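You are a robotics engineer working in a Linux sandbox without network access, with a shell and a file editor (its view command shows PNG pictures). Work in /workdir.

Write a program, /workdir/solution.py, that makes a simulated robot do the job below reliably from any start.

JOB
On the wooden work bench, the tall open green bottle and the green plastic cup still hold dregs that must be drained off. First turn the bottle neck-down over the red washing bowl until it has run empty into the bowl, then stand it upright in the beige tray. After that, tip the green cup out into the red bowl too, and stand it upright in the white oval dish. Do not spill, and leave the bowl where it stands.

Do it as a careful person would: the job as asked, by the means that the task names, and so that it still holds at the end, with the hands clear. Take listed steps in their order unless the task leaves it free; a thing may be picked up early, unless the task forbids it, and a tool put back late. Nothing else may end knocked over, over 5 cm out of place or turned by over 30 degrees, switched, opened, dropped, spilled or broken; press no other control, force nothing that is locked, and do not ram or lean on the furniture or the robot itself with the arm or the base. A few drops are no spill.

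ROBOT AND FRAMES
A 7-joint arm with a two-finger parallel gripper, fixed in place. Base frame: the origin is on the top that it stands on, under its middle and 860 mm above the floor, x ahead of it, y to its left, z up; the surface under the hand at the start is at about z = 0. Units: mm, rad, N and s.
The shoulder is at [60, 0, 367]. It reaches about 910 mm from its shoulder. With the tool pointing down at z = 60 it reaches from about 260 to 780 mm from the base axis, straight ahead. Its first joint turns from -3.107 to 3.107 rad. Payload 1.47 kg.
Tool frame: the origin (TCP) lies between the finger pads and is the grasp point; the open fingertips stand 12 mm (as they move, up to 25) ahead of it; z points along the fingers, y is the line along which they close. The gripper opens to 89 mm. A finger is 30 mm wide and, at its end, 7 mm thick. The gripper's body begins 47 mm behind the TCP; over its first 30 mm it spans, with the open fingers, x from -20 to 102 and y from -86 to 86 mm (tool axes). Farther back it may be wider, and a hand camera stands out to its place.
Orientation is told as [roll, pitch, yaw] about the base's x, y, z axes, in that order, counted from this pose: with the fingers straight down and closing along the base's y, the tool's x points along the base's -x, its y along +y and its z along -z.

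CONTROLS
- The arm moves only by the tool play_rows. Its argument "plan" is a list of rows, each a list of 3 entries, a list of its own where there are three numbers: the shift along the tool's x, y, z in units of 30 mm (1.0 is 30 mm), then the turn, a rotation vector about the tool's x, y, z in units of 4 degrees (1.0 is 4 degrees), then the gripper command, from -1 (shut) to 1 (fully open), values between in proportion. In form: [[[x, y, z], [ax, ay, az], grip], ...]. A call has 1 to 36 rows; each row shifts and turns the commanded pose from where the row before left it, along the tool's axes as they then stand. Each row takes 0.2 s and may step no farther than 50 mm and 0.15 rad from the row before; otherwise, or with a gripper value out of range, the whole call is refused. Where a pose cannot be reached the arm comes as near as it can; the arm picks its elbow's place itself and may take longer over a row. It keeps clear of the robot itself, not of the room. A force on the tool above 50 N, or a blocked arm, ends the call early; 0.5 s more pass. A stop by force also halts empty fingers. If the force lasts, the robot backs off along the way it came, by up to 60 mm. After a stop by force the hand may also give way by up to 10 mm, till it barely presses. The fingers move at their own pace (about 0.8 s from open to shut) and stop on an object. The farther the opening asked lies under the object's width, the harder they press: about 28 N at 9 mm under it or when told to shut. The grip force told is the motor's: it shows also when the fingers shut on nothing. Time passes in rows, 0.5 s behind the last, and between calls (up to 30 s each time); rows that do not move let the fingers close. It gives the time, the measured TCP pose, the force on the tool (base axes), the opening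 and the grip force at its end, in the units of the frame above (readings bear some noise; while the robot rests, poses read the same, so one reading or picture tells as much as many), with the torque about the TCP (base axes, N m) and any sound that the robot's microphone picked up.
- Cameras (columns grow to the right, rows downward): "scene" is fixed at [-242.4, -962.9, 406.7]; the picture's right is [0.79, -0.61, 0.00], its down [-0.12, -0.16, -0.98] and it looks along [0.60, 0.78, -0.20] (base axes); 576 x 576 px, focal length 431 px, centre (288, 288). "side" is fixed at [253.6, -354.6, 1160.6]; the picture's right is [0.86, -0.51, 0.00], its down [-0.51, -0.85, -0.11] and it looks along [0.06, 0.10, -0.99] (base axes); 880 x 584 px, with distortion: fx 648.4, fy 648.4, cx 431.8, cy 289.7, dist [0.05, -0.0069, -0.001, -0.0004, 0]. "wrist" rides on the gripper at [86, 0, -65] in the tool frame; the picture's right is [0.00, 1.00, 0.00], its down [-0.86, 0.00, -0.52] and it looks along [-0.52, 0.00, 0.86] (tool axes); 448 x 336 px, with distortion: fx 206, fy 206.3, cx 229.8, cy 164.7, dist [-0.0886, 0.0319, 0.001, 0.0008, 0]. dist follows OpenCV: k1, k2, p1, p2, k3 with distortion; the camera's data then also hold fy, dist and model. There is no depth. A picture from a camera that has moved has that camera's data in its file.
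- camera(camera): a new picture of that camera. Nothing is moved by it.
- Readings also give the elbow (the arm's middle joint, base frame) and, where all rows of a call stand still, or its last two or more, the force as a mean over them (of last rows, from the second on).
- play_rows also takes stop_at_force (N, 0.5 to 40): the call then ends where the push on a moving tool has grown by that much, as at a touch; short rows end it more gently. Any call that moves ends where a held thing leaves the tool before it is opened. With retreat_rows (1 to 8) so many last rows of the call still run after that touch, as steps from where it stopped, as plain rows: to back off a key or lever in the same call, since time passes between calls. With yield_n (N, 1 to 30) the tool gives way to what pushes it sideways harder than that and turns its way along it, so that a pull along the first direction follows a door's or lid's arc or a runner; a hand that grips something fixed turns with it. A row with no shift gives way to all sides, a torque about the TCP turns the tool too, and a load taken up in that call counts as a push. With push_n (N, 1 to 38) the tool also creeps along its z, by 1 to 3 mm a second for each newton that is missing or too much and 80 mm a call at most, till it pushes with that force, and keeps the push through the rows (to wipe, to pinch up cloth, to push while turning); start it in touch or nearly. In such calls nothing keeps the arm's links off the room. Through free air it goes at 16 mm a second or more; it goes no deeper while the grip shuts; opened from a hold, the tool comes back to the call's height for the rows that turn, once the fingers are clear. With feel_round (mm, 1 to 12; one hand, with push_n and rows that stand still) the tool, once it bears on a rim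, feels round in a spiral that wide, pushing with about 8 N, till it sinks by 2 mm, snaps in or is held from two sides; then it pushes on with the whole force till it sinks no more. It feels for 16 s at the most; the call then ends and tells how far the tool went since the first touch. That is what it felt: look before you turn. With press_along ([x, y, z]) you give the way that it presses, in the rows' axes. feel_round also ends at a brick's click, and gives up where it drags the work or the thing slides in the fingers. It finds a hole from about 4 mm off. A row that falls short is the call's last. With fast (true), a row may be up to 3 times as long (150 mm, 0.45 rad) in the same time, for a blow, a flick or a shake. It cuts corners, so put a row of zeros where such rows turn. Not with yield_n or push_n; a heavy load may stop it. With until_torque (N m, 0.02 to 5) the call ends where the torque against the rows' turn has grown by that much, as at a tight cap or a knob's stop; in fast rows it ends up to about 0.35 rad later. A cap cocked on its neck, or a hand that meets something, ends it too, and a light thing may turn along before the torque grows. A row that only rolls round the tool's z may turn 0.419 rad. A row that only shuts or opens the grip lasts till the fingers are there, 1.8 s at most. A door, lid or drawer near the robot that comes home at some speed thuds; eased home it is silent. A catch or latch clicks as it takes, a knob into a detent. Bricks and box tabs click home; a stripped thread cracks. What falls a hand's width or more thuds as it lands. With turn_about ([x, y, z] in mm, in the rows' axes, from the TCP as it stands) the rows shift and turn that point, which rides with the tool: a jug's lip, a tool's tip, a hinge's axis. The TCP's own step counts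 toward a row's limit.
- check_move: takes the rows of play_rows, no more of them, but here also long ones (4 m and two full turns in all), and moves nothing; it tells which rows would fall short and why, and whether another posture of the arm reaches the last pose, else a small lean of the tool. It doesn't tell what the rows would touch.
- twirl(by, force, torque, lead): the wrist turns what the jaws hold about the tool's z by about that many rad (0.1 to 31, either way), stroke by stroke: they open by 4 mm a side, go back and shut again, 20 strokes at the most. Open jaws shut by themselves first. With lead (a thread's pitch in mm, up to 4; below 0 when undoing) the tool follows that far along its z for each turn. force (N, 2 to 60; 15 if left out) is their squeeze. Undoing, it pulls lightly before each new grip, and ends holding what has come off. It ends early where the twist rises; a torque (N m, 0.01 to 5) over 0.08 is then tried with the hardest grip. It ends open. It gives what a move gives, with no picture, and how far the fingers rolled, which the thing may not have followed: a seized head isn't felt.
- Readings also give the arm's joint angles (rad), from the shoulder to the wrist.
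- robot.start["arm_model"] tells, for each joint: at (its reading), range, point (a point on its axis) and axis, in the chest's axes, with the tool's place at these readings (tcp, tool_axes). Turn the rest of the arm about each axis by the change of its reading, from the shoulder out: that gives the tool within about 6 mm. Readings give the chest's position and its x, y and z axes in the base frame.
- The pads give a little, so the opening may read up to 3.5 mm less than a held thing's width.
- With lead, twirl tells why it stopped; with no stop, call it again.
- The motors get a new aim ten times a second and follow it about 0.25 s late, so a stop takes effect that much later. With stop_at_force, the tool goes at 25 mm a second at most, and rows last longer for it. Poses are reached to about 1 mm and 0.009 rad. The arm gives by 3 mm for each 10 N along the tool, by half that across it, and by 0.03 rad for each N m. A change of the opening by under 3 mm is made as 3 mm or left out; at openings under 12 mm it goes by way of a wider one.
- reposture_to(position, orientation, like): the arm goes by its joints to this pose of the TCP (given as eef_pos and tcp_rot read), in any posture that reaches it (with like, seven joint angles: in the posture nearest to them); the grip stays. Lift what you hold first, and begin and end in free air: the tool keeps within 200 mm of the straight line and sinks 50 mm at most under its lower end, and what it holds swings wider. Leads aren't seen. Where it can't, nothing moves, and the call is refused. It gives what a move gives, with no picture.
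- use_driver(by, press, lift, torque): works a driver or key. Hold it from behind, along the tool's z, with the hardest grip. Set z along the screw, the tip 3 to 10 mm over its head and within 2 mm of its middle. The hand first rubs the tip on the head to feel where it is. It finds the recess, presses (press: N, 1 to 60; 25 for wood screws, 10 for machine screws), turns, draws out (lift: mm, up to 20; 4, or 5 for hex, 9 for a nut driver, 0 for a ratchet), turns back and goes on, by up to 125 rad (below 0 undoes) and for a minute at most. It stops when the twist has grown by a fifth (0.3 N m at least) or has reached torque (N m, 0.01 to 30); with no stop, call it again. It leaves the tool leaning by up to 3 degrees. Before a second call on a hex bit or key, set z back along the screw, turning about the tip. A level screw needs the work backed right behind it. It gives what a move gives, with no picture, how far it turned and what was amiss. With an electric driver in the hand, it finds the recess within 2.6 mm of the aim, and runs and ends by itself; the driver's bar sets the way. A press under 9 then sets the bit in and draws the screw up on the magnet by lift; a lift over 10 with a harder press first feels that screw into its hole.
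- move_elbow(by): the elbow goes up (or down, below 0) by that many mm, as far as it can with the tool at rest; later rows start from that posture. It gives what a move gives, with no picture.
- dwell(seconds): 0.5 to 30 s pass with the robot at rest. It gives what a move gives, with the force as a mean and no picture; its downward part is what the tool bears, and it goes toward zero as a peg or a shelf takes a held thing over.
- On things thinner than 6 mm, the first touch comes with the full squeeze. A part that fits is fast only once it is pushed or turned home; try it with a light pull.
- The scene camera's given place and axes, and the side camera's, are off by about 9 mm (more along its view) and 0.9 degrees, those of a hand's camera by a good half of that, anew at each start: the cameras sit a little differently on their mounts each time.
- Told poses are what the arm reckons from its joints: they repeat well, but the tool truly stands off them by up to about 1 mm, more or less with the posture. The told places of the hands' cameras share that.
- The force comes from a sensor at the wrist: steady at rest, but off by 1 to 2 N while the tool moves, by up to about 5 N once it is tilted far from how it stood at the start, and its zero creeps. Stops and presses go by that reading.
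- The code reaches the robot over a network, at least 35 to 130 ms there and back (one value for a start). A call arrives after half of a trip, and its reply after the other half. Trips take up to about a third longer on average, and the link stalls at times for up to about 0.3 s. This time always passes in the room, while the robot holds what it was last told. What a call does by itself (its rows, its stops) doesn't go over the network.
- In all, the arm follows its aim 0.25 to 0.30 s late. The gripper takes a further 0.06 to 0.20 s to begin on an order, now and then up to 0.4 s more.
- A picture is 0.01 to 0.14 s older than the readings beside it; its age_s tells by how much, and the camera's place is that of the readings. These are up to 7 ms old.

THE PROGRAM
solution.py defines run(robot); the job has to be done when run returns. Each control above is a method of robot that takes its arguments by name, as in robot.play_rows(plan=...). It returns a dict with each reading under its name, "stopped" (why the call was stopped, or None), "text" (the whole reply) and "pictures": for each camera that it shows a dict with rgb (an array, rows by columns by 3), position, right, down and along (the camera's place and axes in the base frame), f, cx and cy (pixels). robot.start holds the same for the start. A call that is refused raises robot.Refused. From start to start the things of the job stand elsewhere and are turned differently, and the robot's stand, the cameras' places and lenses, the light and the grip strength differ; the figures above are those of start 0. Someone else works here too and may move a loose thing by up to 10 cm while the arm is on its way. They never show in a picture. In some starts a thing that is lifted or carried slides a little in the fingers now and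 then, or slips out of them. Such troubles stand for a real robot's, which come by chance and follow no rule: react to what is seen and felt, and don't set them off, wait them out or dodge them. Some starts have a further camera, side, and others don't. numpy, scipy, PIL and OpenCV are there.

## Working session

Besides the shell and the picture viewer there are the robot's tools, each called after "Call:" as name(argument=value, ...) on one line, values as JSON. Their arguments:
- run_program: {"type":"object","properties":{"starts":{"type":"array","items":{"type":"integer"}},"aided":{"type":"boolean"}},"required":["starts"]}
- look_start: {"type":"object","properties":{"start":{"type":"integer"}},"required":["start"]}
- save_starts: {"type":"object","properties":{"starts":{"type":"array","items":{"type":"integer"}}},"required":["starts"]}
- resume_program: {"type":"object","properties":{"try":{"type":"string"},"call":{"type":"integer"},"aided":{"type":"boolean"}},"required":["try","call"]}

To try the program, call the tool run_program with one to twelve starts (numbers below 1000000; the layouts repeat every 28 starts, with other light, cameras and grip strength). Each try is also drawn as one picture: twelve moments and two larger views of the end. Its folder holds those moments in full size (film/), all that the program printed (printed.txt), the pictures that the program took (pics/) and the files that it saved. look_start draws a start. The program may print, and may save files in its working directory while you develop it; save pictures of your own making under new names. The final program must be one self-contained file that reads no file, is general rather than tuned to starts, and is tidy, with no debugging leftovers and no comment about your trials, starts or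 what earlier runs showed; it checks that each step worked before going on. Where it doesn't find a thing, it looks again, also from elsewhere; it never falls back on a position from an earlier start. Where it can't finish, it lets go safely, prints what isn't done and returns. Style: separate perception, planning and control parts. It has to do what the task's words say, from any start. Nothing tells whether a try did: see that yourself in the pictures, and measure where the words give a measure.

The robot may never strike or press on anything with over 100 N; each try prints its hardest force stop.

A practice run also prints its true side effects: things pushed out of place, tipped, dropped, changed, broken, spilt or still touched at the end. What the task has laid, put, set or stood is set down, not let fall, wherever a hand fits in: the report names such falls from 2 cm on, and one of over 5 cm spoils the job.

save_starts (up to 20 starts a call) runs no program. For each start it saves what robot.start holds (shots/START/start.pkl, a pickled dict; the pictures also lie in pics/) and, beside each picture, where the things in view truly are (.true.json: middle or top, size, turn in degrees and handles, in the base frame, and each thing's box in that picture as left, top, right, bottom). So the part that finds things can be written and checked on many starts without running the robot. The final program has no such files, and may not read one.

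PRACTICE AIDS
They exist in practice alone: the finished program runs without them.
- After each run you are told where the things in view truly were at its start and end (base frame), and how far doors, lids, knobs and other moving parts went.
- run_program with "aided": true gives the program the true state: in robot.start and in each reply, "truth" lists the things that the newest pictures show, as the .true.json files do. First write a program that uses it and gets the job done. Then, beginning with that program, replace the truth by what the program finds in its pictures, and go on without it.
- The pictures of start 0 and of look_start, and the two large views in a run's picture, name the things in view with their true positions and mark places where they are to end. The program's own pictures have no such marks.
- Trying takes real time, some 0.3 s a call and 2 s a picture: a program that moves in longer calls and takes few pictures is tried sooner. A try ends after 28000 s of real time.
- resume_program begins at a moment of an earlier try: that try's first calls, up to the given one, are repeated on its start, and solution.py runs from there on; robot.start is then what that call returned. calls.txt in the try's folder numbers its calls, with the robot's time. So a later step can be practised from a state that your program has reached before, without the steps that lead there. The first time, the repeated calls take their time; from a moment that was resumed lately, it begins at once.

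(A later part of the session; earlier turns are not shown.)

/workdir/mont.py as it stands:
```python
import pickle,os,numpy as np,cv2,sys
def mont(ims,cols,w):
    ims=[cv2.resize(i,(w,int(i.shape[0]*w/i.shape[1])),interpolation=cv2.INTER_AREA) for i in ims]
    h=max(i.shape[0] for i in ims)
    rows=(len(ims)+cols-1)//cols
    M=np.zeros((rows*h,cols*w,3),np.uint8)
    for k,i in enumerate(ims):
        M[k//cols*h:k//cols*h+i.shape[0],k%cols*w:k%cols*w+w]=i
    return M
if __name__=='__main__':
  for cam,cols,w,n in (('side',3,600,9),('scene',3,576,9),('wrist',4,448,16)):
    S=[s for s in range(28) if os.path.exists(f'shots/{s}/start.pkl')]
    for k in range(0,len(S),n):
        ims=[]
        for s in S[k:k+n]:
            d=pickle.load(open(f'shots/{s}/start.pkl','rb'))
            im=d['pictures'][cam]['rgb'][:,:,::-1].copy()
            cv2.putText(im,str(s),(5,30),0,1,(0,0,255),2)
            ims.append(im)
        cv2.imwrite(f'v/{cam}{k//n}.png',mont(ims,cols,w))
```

View /workdir/v/side0.png

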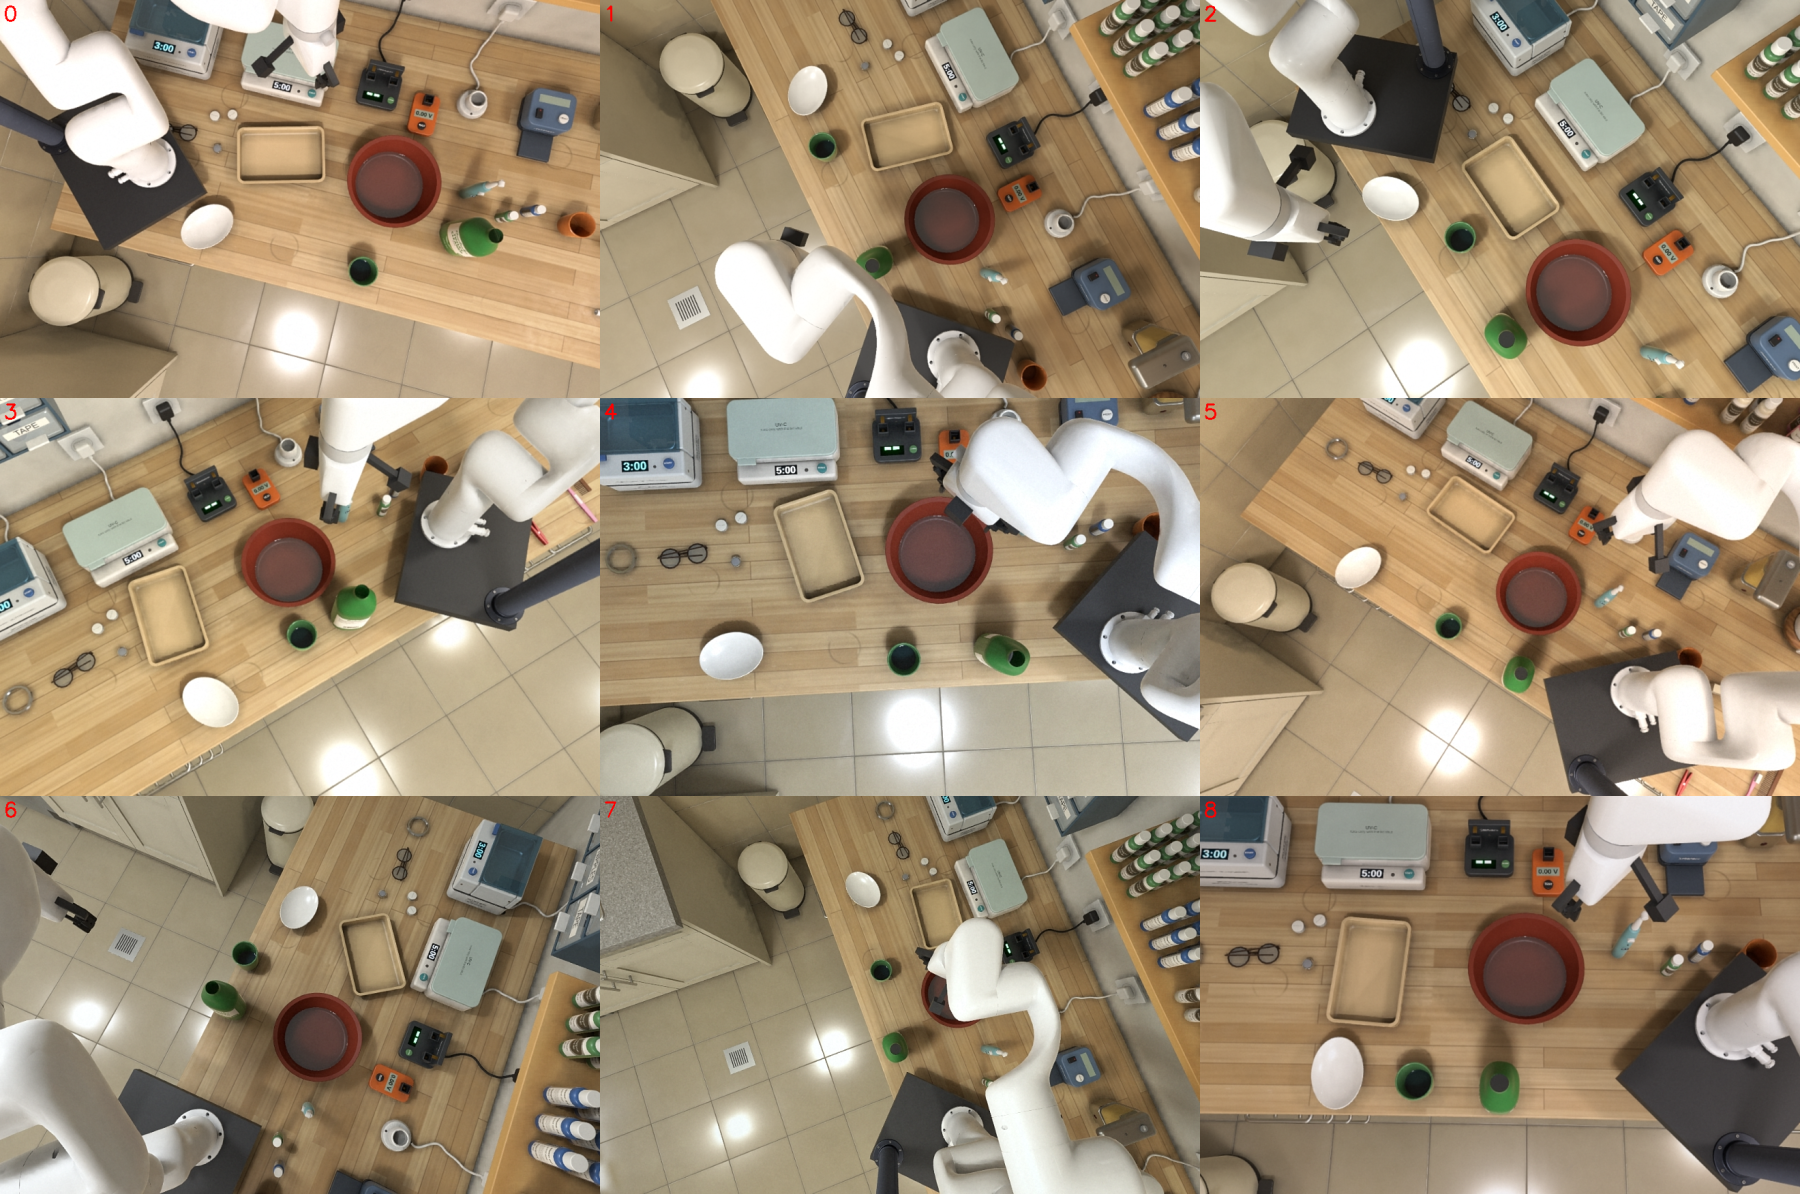

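View /workdir/v/scene0.png

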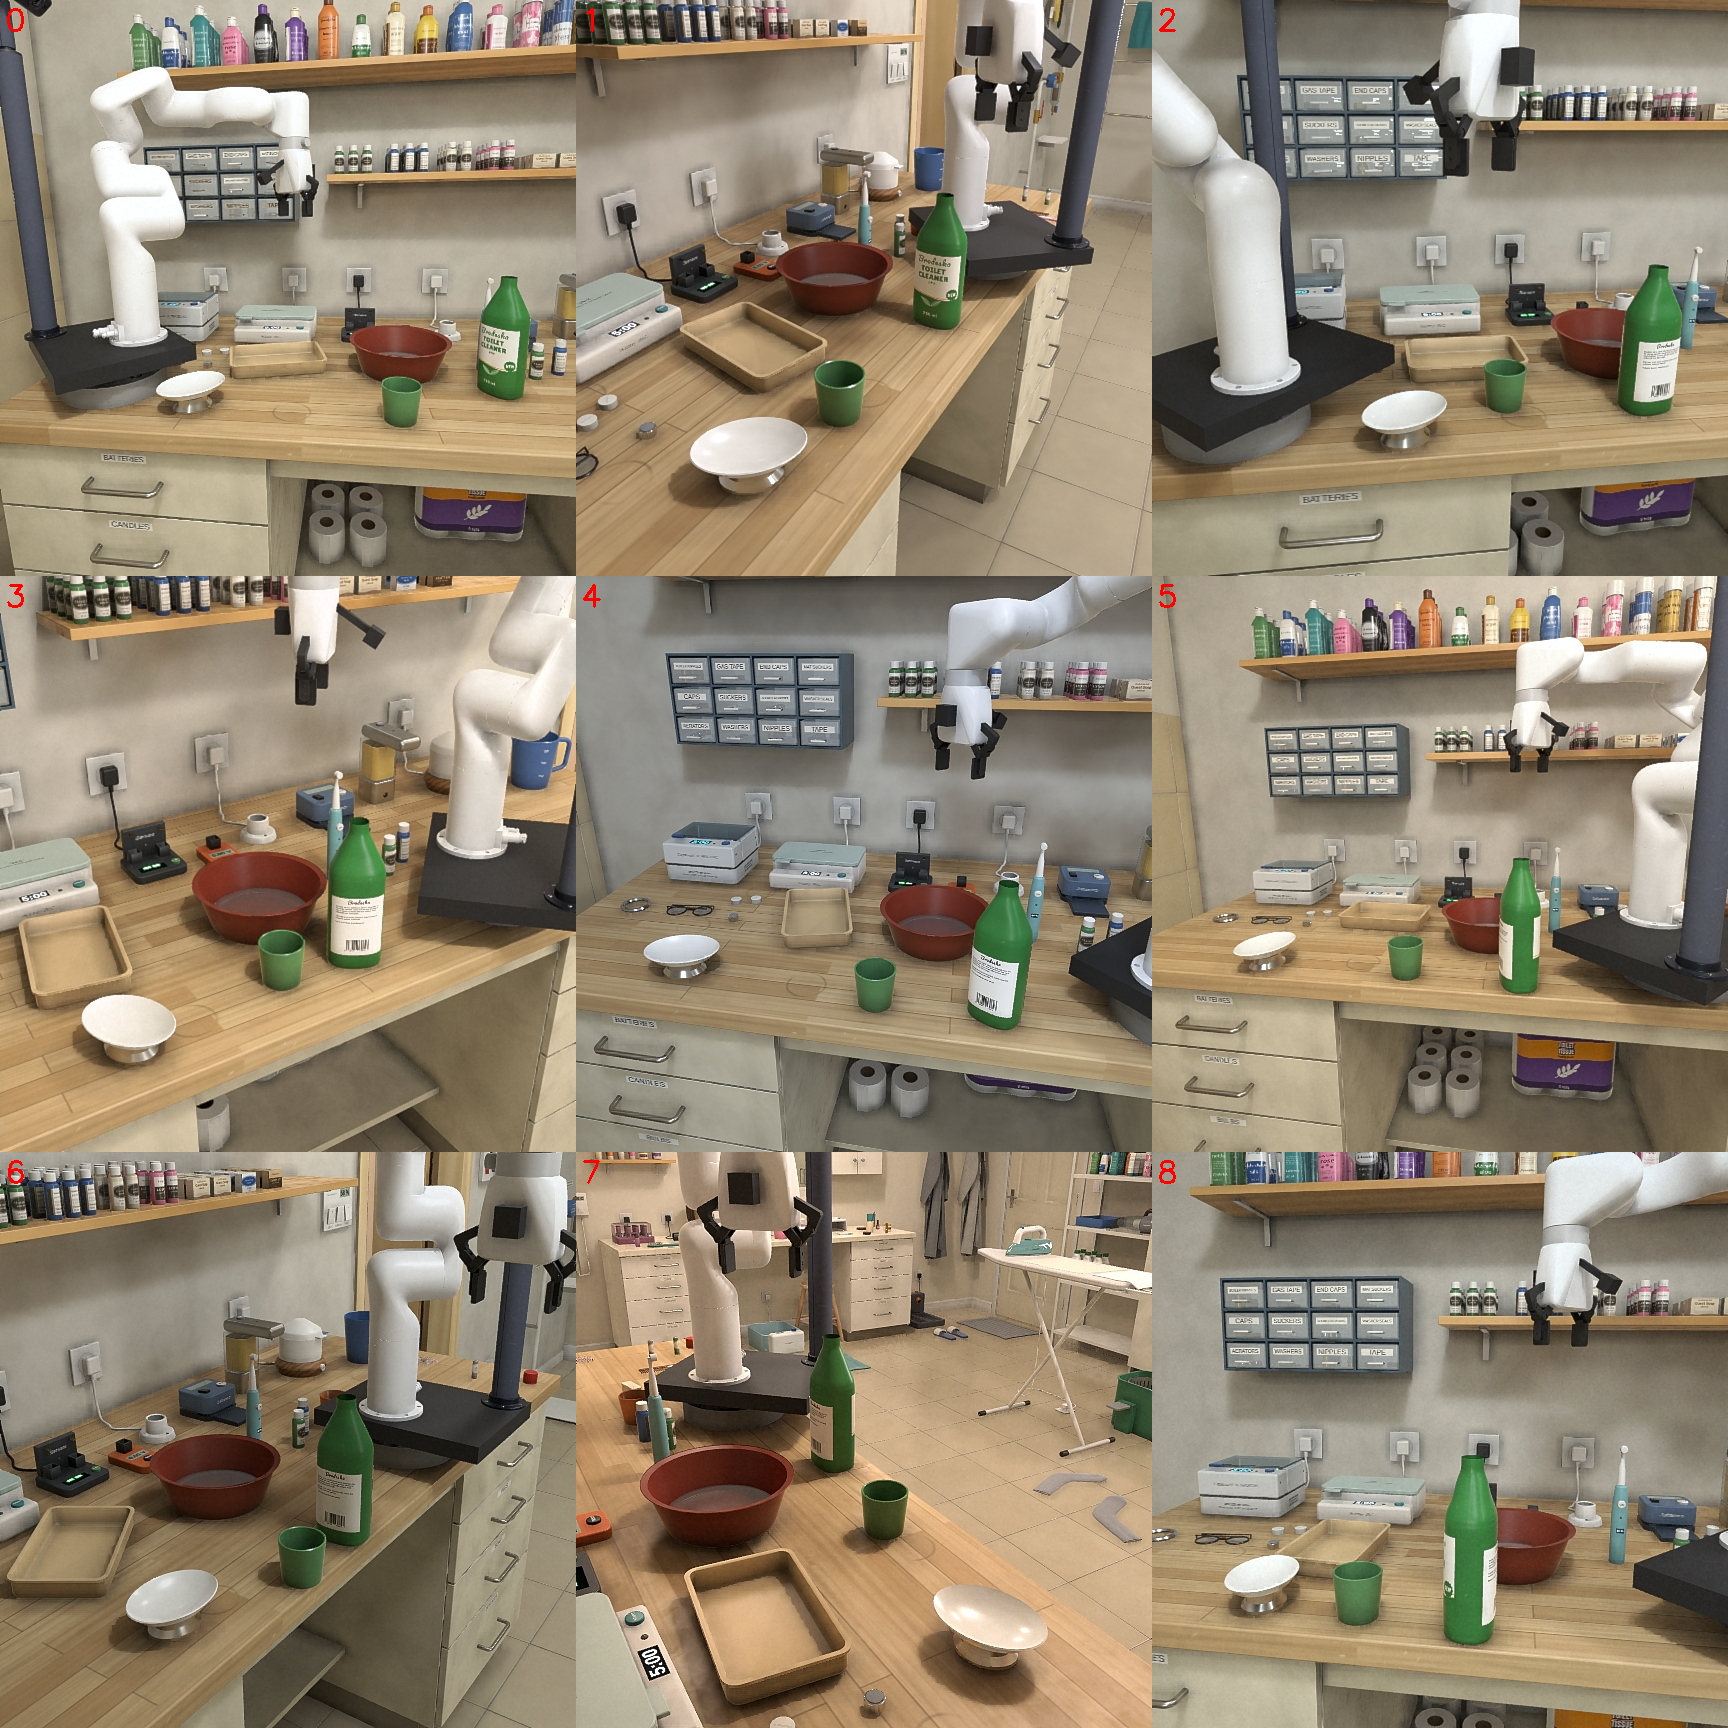

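View /workdir/v/side1.png

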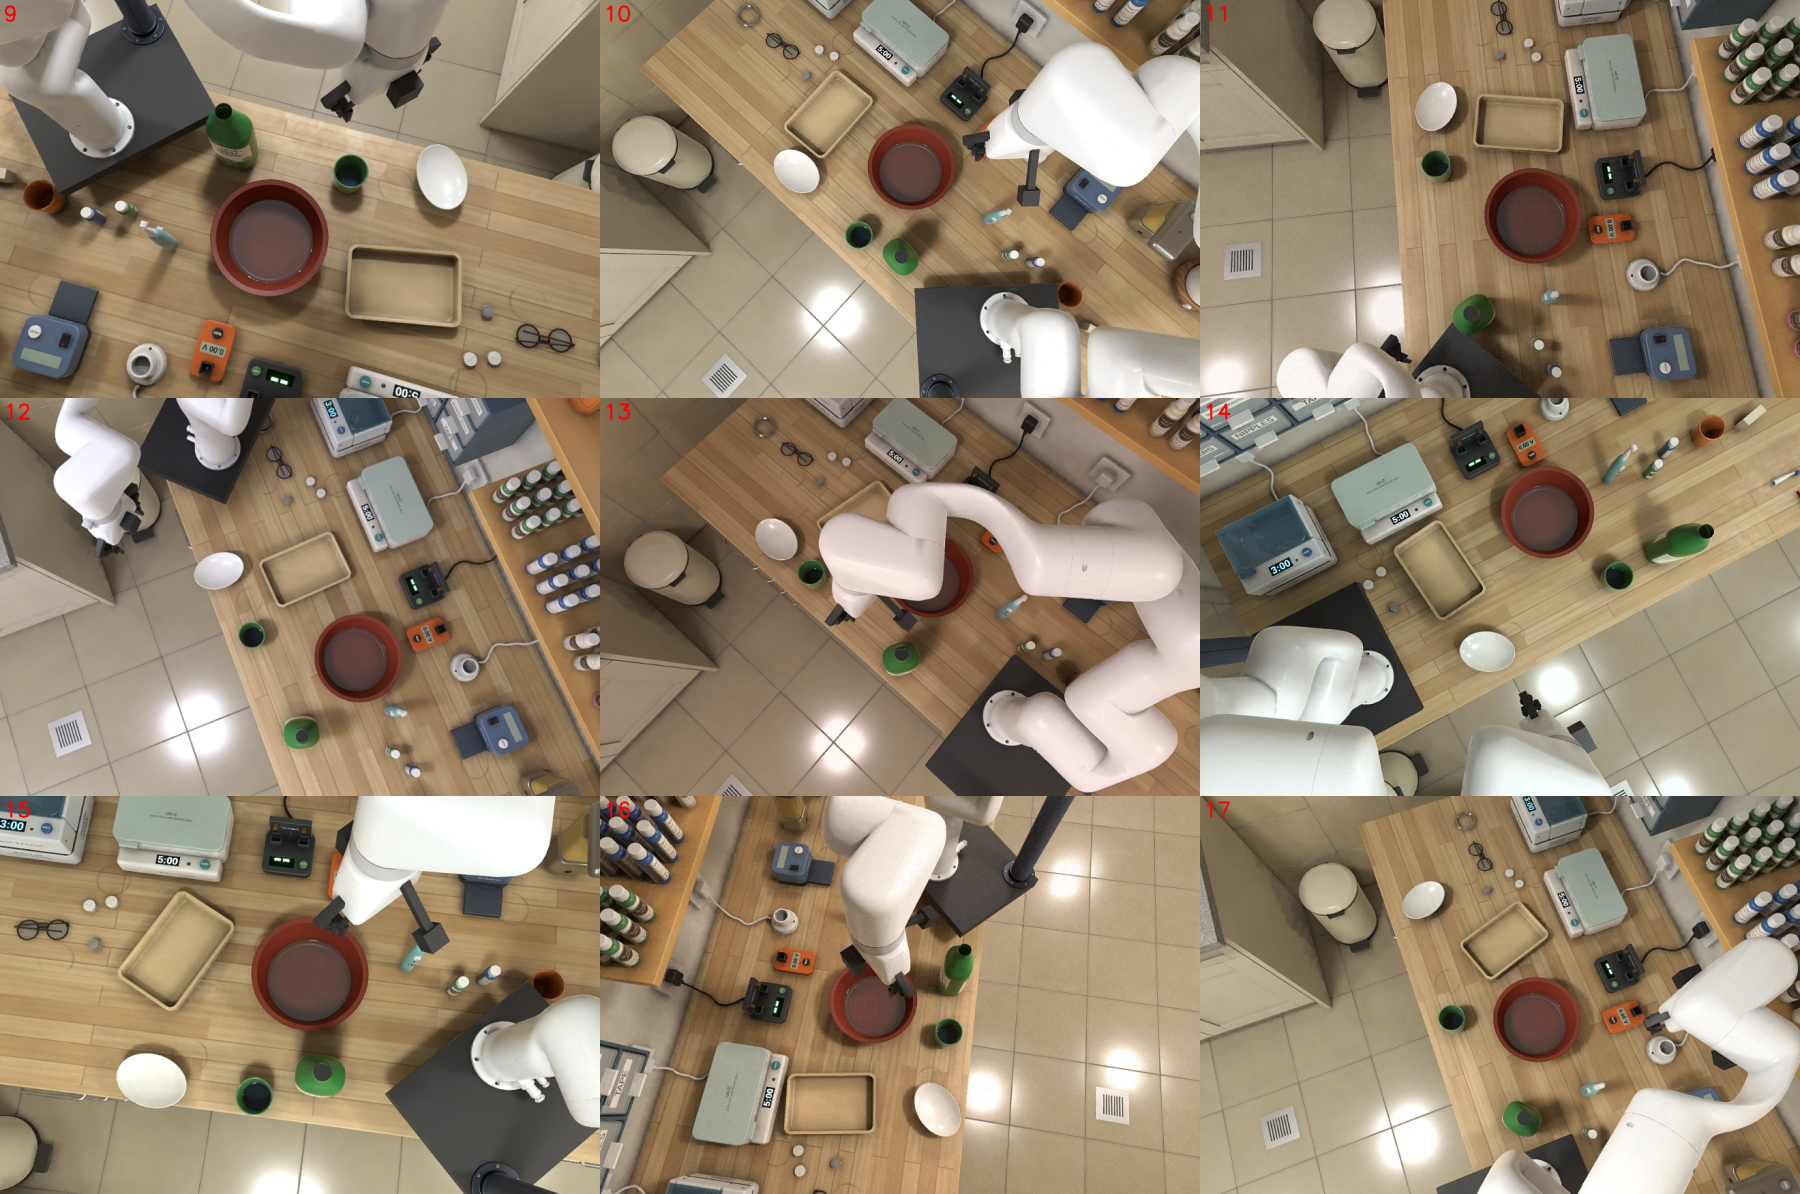

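View /workdir/v/side2.png

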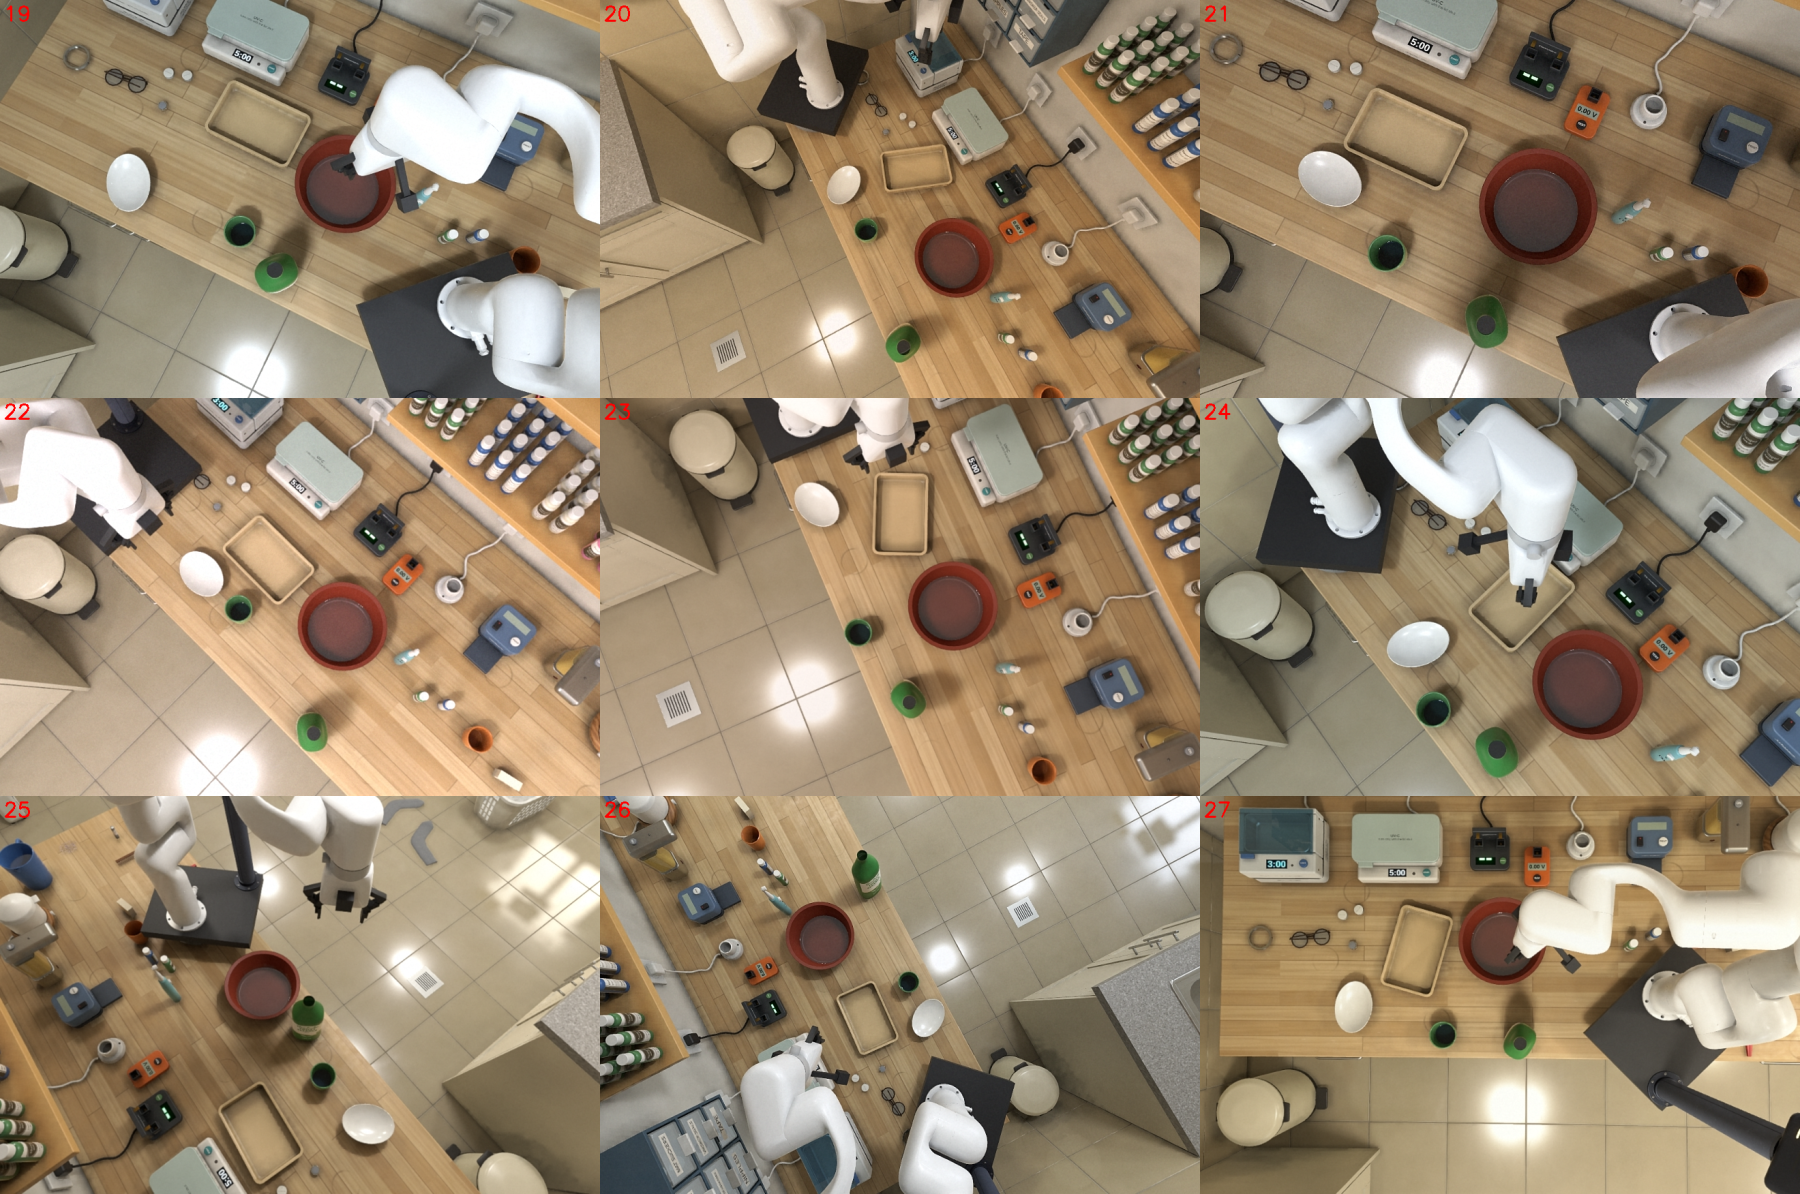

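View /workdir/v/scene1.png

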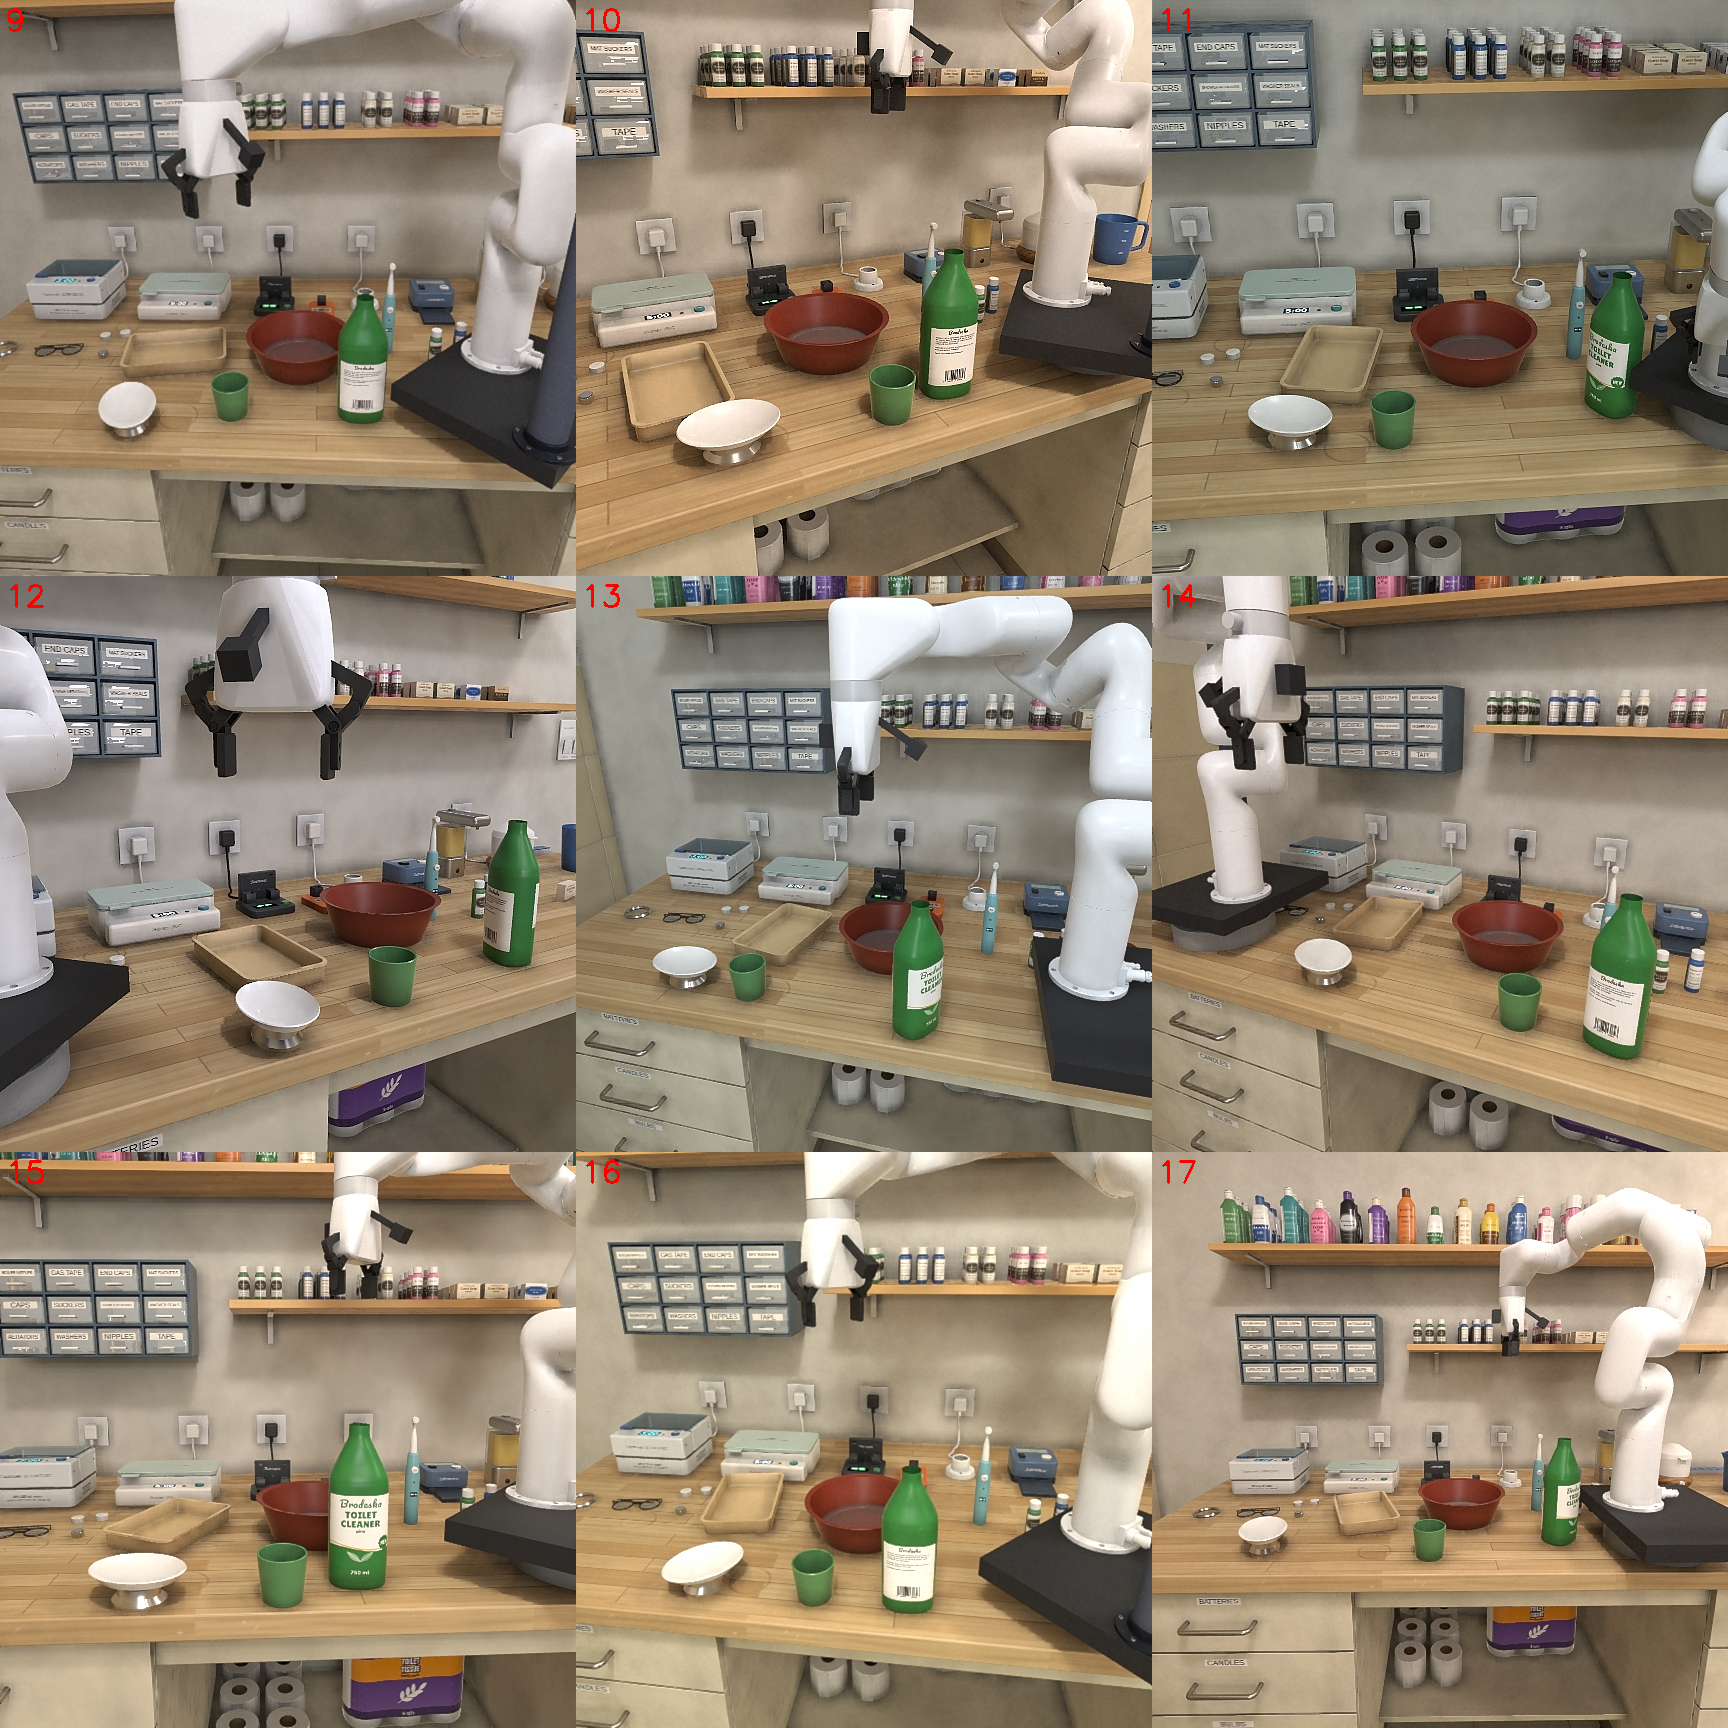

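```bash
cd /workdir; cat > crops.py <<'E'
import pickle,json,numpy as np,cv2
from mont import mont
def crop(s,cam,name,H=420):
    d=pickle.load(open(f'shots/{s}/start.pkl','rb'))
    t=[x for x in json.load(open(f'shots/{s}/pics/000_{cam}.true.json'))['things'] if name in x['name']][0]
    l,tp,r,b=t['box']; c=((l+r)//2,(tp+b)//2); h=max(r-l,b-tp)//2+8
    im=cv2.getRectSubPix(d['pictures'][cam]['rgb'][:,:,::-1].copy(),(2*h,2*h),c)
    return cv2.resize(im,(H,H),interpolation=cv2.INTER_CUBIC)
ims=[crop(15,'scene','toilet'),crop(8,'scene','toilet'),crop(5,'scene','toilet'),crop(21,'side','toilet'),
crop(15,'scene','dosing'),crop(9,'side','dosing'),crop(15,'scene','soap dish'),crop(7,'scene','soap dish')]
cv2.imwrite('v/c.png',mont(ims,4,420))
E
python3 crops.py
python3 - <<'E'
import pickle,numpy as np
for s in (0,1,11):
    d=pickle.load(open(f'/workdir/shots/{s}/start.pkl','rb'))
    m=d['arm_model']
    from scipy.spatial.transform import Rotation as R
    # to zero config
    P=np.array(m['point']);A=np.array(m['axis']);A/=np.linalg.norm(A,axis=1)[:,None];t=np.array(m['tcp']);T=np.array(m['tool_axes'])
    for i in range(7):
        r=R.from_rotvec(-m['at'][i]*A[i]).as_matrix()
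        P[i+1:]=(P[i+1:]-P[i])@r.T+P[i];A[i+1:]=A[i+1:]@r.T;t=r@(t-P[i])+P[i];T=T@r.T
    np.set_printoptions(precision=2,suppress=True)
    print(np.c_[P,A],t,T,d['joint angles'])
E
```

```text
[[ 60.     0.     0.     0.     0.     1.  ]
 [ 60.     0.     0.    -0.     1.     0.  ]
 [ 60.06  -0.03 293.01  -0.    -0.     1.  ]
 [112.55   0.06 293.    -0.     1.     0.  ]
 [ 34.99  -0.06 635.48  -0.    -0.     1.  ]
 [ 34.99  -0.06 635.48  -0.     1.     0.  ]
 [-41.04  -0.07 732.51  -0.    -0.     1.  ]] [-41.03  -0.15 882.31] [[-1. -0. -0.]
 [ 0. -1. -0.]
 [-0. -0.  1.]] [-1.684, -0.831, 1.103, 2.112, 0.721, 1.506, 2.33]
[[ 60.     0.     0.     0.     0.     1.  ]
 [ 60.     0.     0.     0.     1.     0.  ]
 [ 60.02  -0.04 293.06   0.    -0.     1.  ]
 [112.49  -0.04 293.02   0.     1.    -0.  ]
 [ 34.97   0.06 635.55   0.     0.     1.  ]
 [ 34.97   0.06 635.55  -0.     1.    -0.  ]
 [-41.02  -0.01 732.53   0.     0.     1.  ]] [-40.99   0.   882.33] [[-1. -0.  0.]
 [ 0. -1.  0.]
 [ 0.  0.  1.]] [1.122, -0.278, 0.099, 2.143, 0.028, 1.276, -1.932]
[[ 60.     0.     0.     0.     0.     1.  ]
 [ 60.     0.     0.    -0.     1.     0.  ]
 [ 60.11   0.05 293.     0.     0.     1.  ]
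 [112.52  -0.03 293.05   0.     1.    -0.  ]
 [ 35.05   0.02 635.59   0.    -0.     1.  ]
 [ 35.05   0.02 635.59   0.     1.     0.  ]
 [-40.96   0.03 732.5    0.    -0.     1.  ]] [-40.91   0.02 882.34] [[-1.  0.  0.]
 [-0. -1.  0.]
 [ 0. -0.  1.]] [0.15, -1.021, 0.101, 3.157, 0.093, 1.363, -0.164]
```

View /workdir/v/c.png

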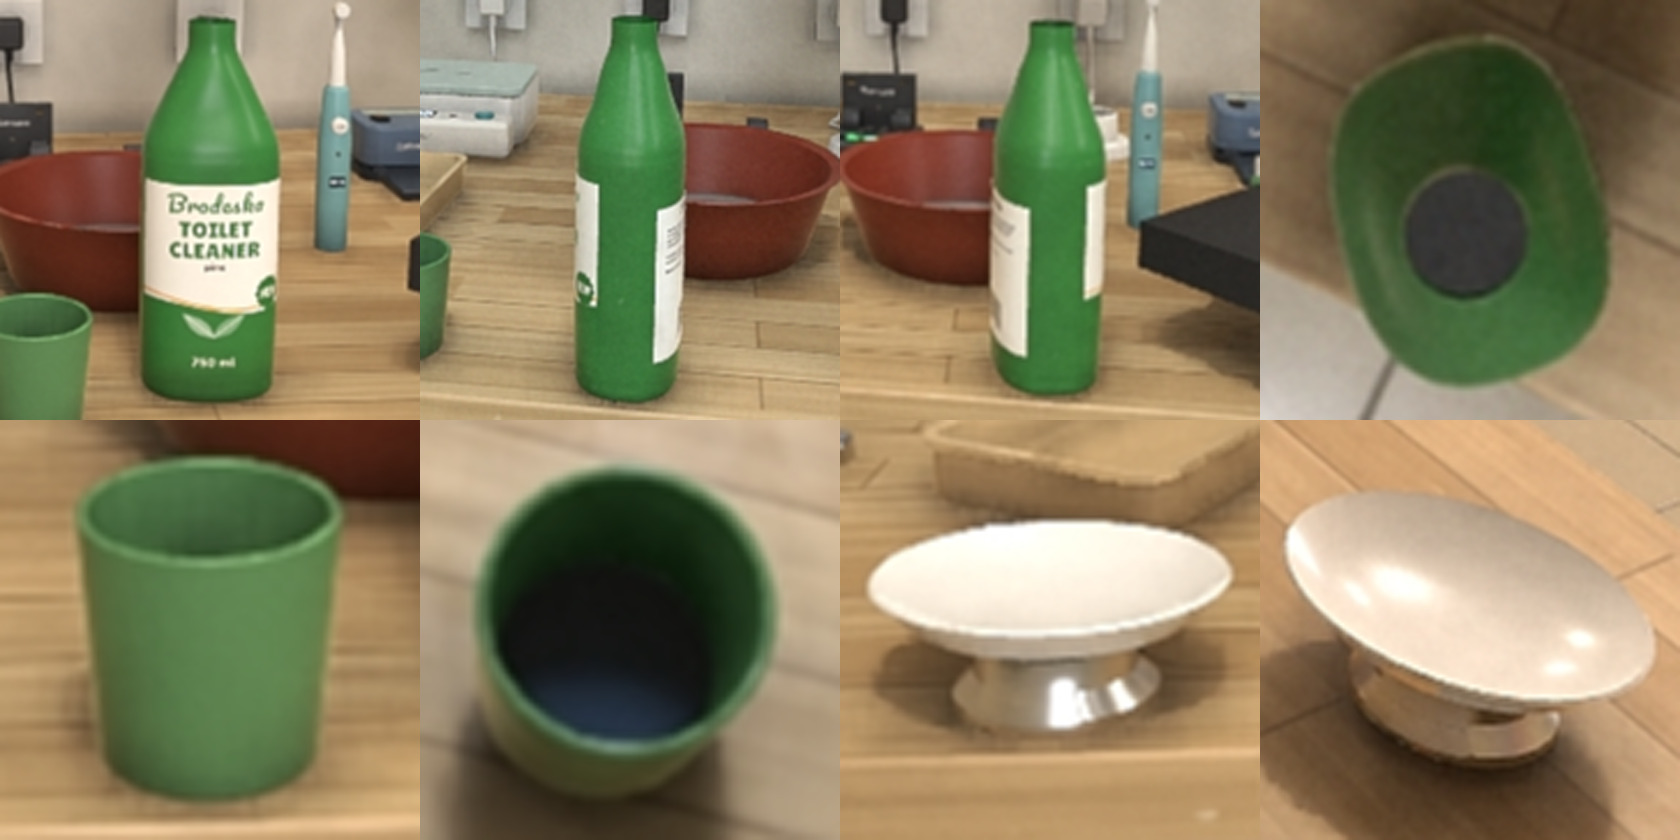

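```bash
cd /workdir; mkdir -p dev; cat > dev/kin0.py <<'E'
import numpy as np, time, json, pickle
from scipy.spatial.transform import Rotation as Rot
np.set_printoptions(precision=3,suppress=True,linewidth=200)
DOWN=np.diag([-1.,1,-1])
class Arm:
    def __init__(s,start):
        m=start['arm_model']
        P=np.array(m['point']);A=np.array(m['axis']);A/=np.linalg.norm(A,axis=1)[:,None];t=np.array(m['tcp']);T=np.array(m['tool_axes'])
        for i in range(7):
            r=Rot.from_rotvec(-m['at'][i]*A[i]).as_matrix()
            P[i+1:]=(P[i+1:]-P[i])@r.T+P[i];A[i+1:]=A[i+1:]@r.T;t=r@(t-P[i])+P[i];T=T@r.T
        o=np.array([0,0,367.])
        s.P=P+o;s.A=A;s.t=t+o;s.T=Rot.from_matrix(T.T).as_matrix();s.lim=np.array(m['range'])
    def fk(s,q,jac=False):
        R=np.eye(3);p=np.zeros(3);ax=[];pt=[];F=[]
        for i in range(7):
            a=R@s.A[i];c=R@s.P[i]+p;ax.append(a);pt.append(c)
            R=Rot.from_rotvec(a*q[i]).as_matrix()@R;p=c-R@s.P[i];F.append((R,p))
        t=R@s.t+p;Rt=R@s.T
        if not jac: return t,Rt
        ax=np.array(ax);pt=np.array(pt)
        return t,Rt,np.r_[np.cross(ax,t-pt).T/1000,ax.T],F
    def ik(s,p,R,q,it=200):
        q=np.array(q,float)
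        for k in range(it):
            t,Rt,J,_=s.fk(q,True)
            e=np.r_[(p-t)/1000,Rot.from_matrix(R@Rt.T).as_rotvec()]
            if np.abs(e).max()<1e-5: return q
            d=J.T@np.linalg.solve(J@J.T+1e-4*np.eye(6),e)
            d*=min(1,.2/np.abs(d).max())
            q=np.clip(q+d,s.lim[:,0],s.lim[:,1])
        return None
def pose(r): return np.array(r['eef_pos']),Rot.from_euler('xyz',r['tcp_rot']).as_matrix()@DOWN
def rpy(R): return Rot.from_matrix(R@DOWN).as_euler('xyz').tolist()
def rows(poses,p0,R0,g):
    out=[]
    for p,R in poses:
        out.append([(R0.T@(p-p0)/30).tolist(),(Rot.from_matrix(R0.T@R).as_rotvec(degrees=True)/4).tolist(),g]);p0,R0=p,R
    return out
def line(p0,R0,p1,R1,ds=30,da=.1):
    w=Rot.from_matrix(R0.T@R1).as_rotvec()
    n=int(max(1,np.ceil(np.linalg.norm(p1-p0)/ds),np.ceil(np.linalg.norm(w)/da)))
    return [(p0+(p1-p0)*k/n,R0@Rot.from_rotvec(w*k/n).as_matrix()) for k in range(1,n+1)]
def tool(az,pitch,roll=0):
    z=np.array([np.cos(az)*np.cos(pitch),np.sin(az)*np.cos(pitch),-np.sin(pitch)])
    y=np.array([np.sin(az),-np.cos(az),0]);x=np.cross(y,z)
    return np.c_[x,y,z]@Rot.from_rotvec([0,0,roll]).as_matrix()
E
cat > solution.py <<'E'
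import sys; sys.path.insert(0,'/workdir/dev')
from kin0 import *
def run(robot):
    arm=Arm(robot.start); r=robot.start
    print(dir(robot)); print(r.keys())
    print(tool(0,0))
    def go(p,R,g=1):
        nonlocal r
        p0,R0=pose(r); q=np.array(r['joint angles']); L=line(p0,R0,np.array(p,float),R)
        for pp,RR in L:
            q=arm.ik(pp,RR,q) if q is not None else None
        t=time.time()
        r=robot.play_rows(plan=rows(L,p0,R0,g))
        print('rows',len(L),'t',r['time_s'],'real',time.time()-t,'pred',q,'got',r['joint angles'],r['eef_pos'],p,r['stopped'],list(r.get('pictures',{})))
        print('   fk',arm.fk(r['joint angles'])[0], Rot.from_matrix(arm.fk(r['joint angles'])[1].T@pose(r)[1]).as_rotvec())
    go([374,200,416],DOWN)
    print(r['text']); print(r.keys())
    go([374,0,416],DOWN)
    go([450,-100,400],DOWN)
    r=robot.play_rows(plan=[[[0,0,0],[0,0,0],1]]*10); print(r['joint angles'],r['time_s'])
    go([374,114,416],DOWN)
    c=robot.check_move(plan=[[[0,0,-3],[0,0,0],1],[[-20,0,0],[0,0,0],1]]); print(c)
    c=robot.check_move(plan=[[[0,0,-3],[0,0,0],1]]); print(c)
    for like in ([0.3,-0.3,0,2,0,1.,0.],[0.6,-0.3,-0.3,2,0,1.,0.],[0.6,-0.5,-0.3,1.8,0.5,0.6,0.]):
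        p,R=arm.fk(like)
        print('ask',like,p,rpy(R))
        try:
            t=time.time()
            r=robot.reposture_to(position=p.tolist(),orientation=rpy(R),like=like); print(r['text'],time.time()-t)
        except robot.Refused as e: print('refused',e)
    go([500,300,400],tool(0.6,0.5))
    go([500,300,400],tool(0.6,0.0))
    go([500,300,400],tool(0.6,0.0,1.5))
    go([500,300,400],tool(0.6,0.0,2.8))
    r=robot.camera(camera='scene'); print(r.keys(), r['text'])
    r=robot.dwell(seconds=1); print(r['text'])
    r=robot.move_elbow(by=-40); print(r['text'])
E
```

```text
(no output)
```

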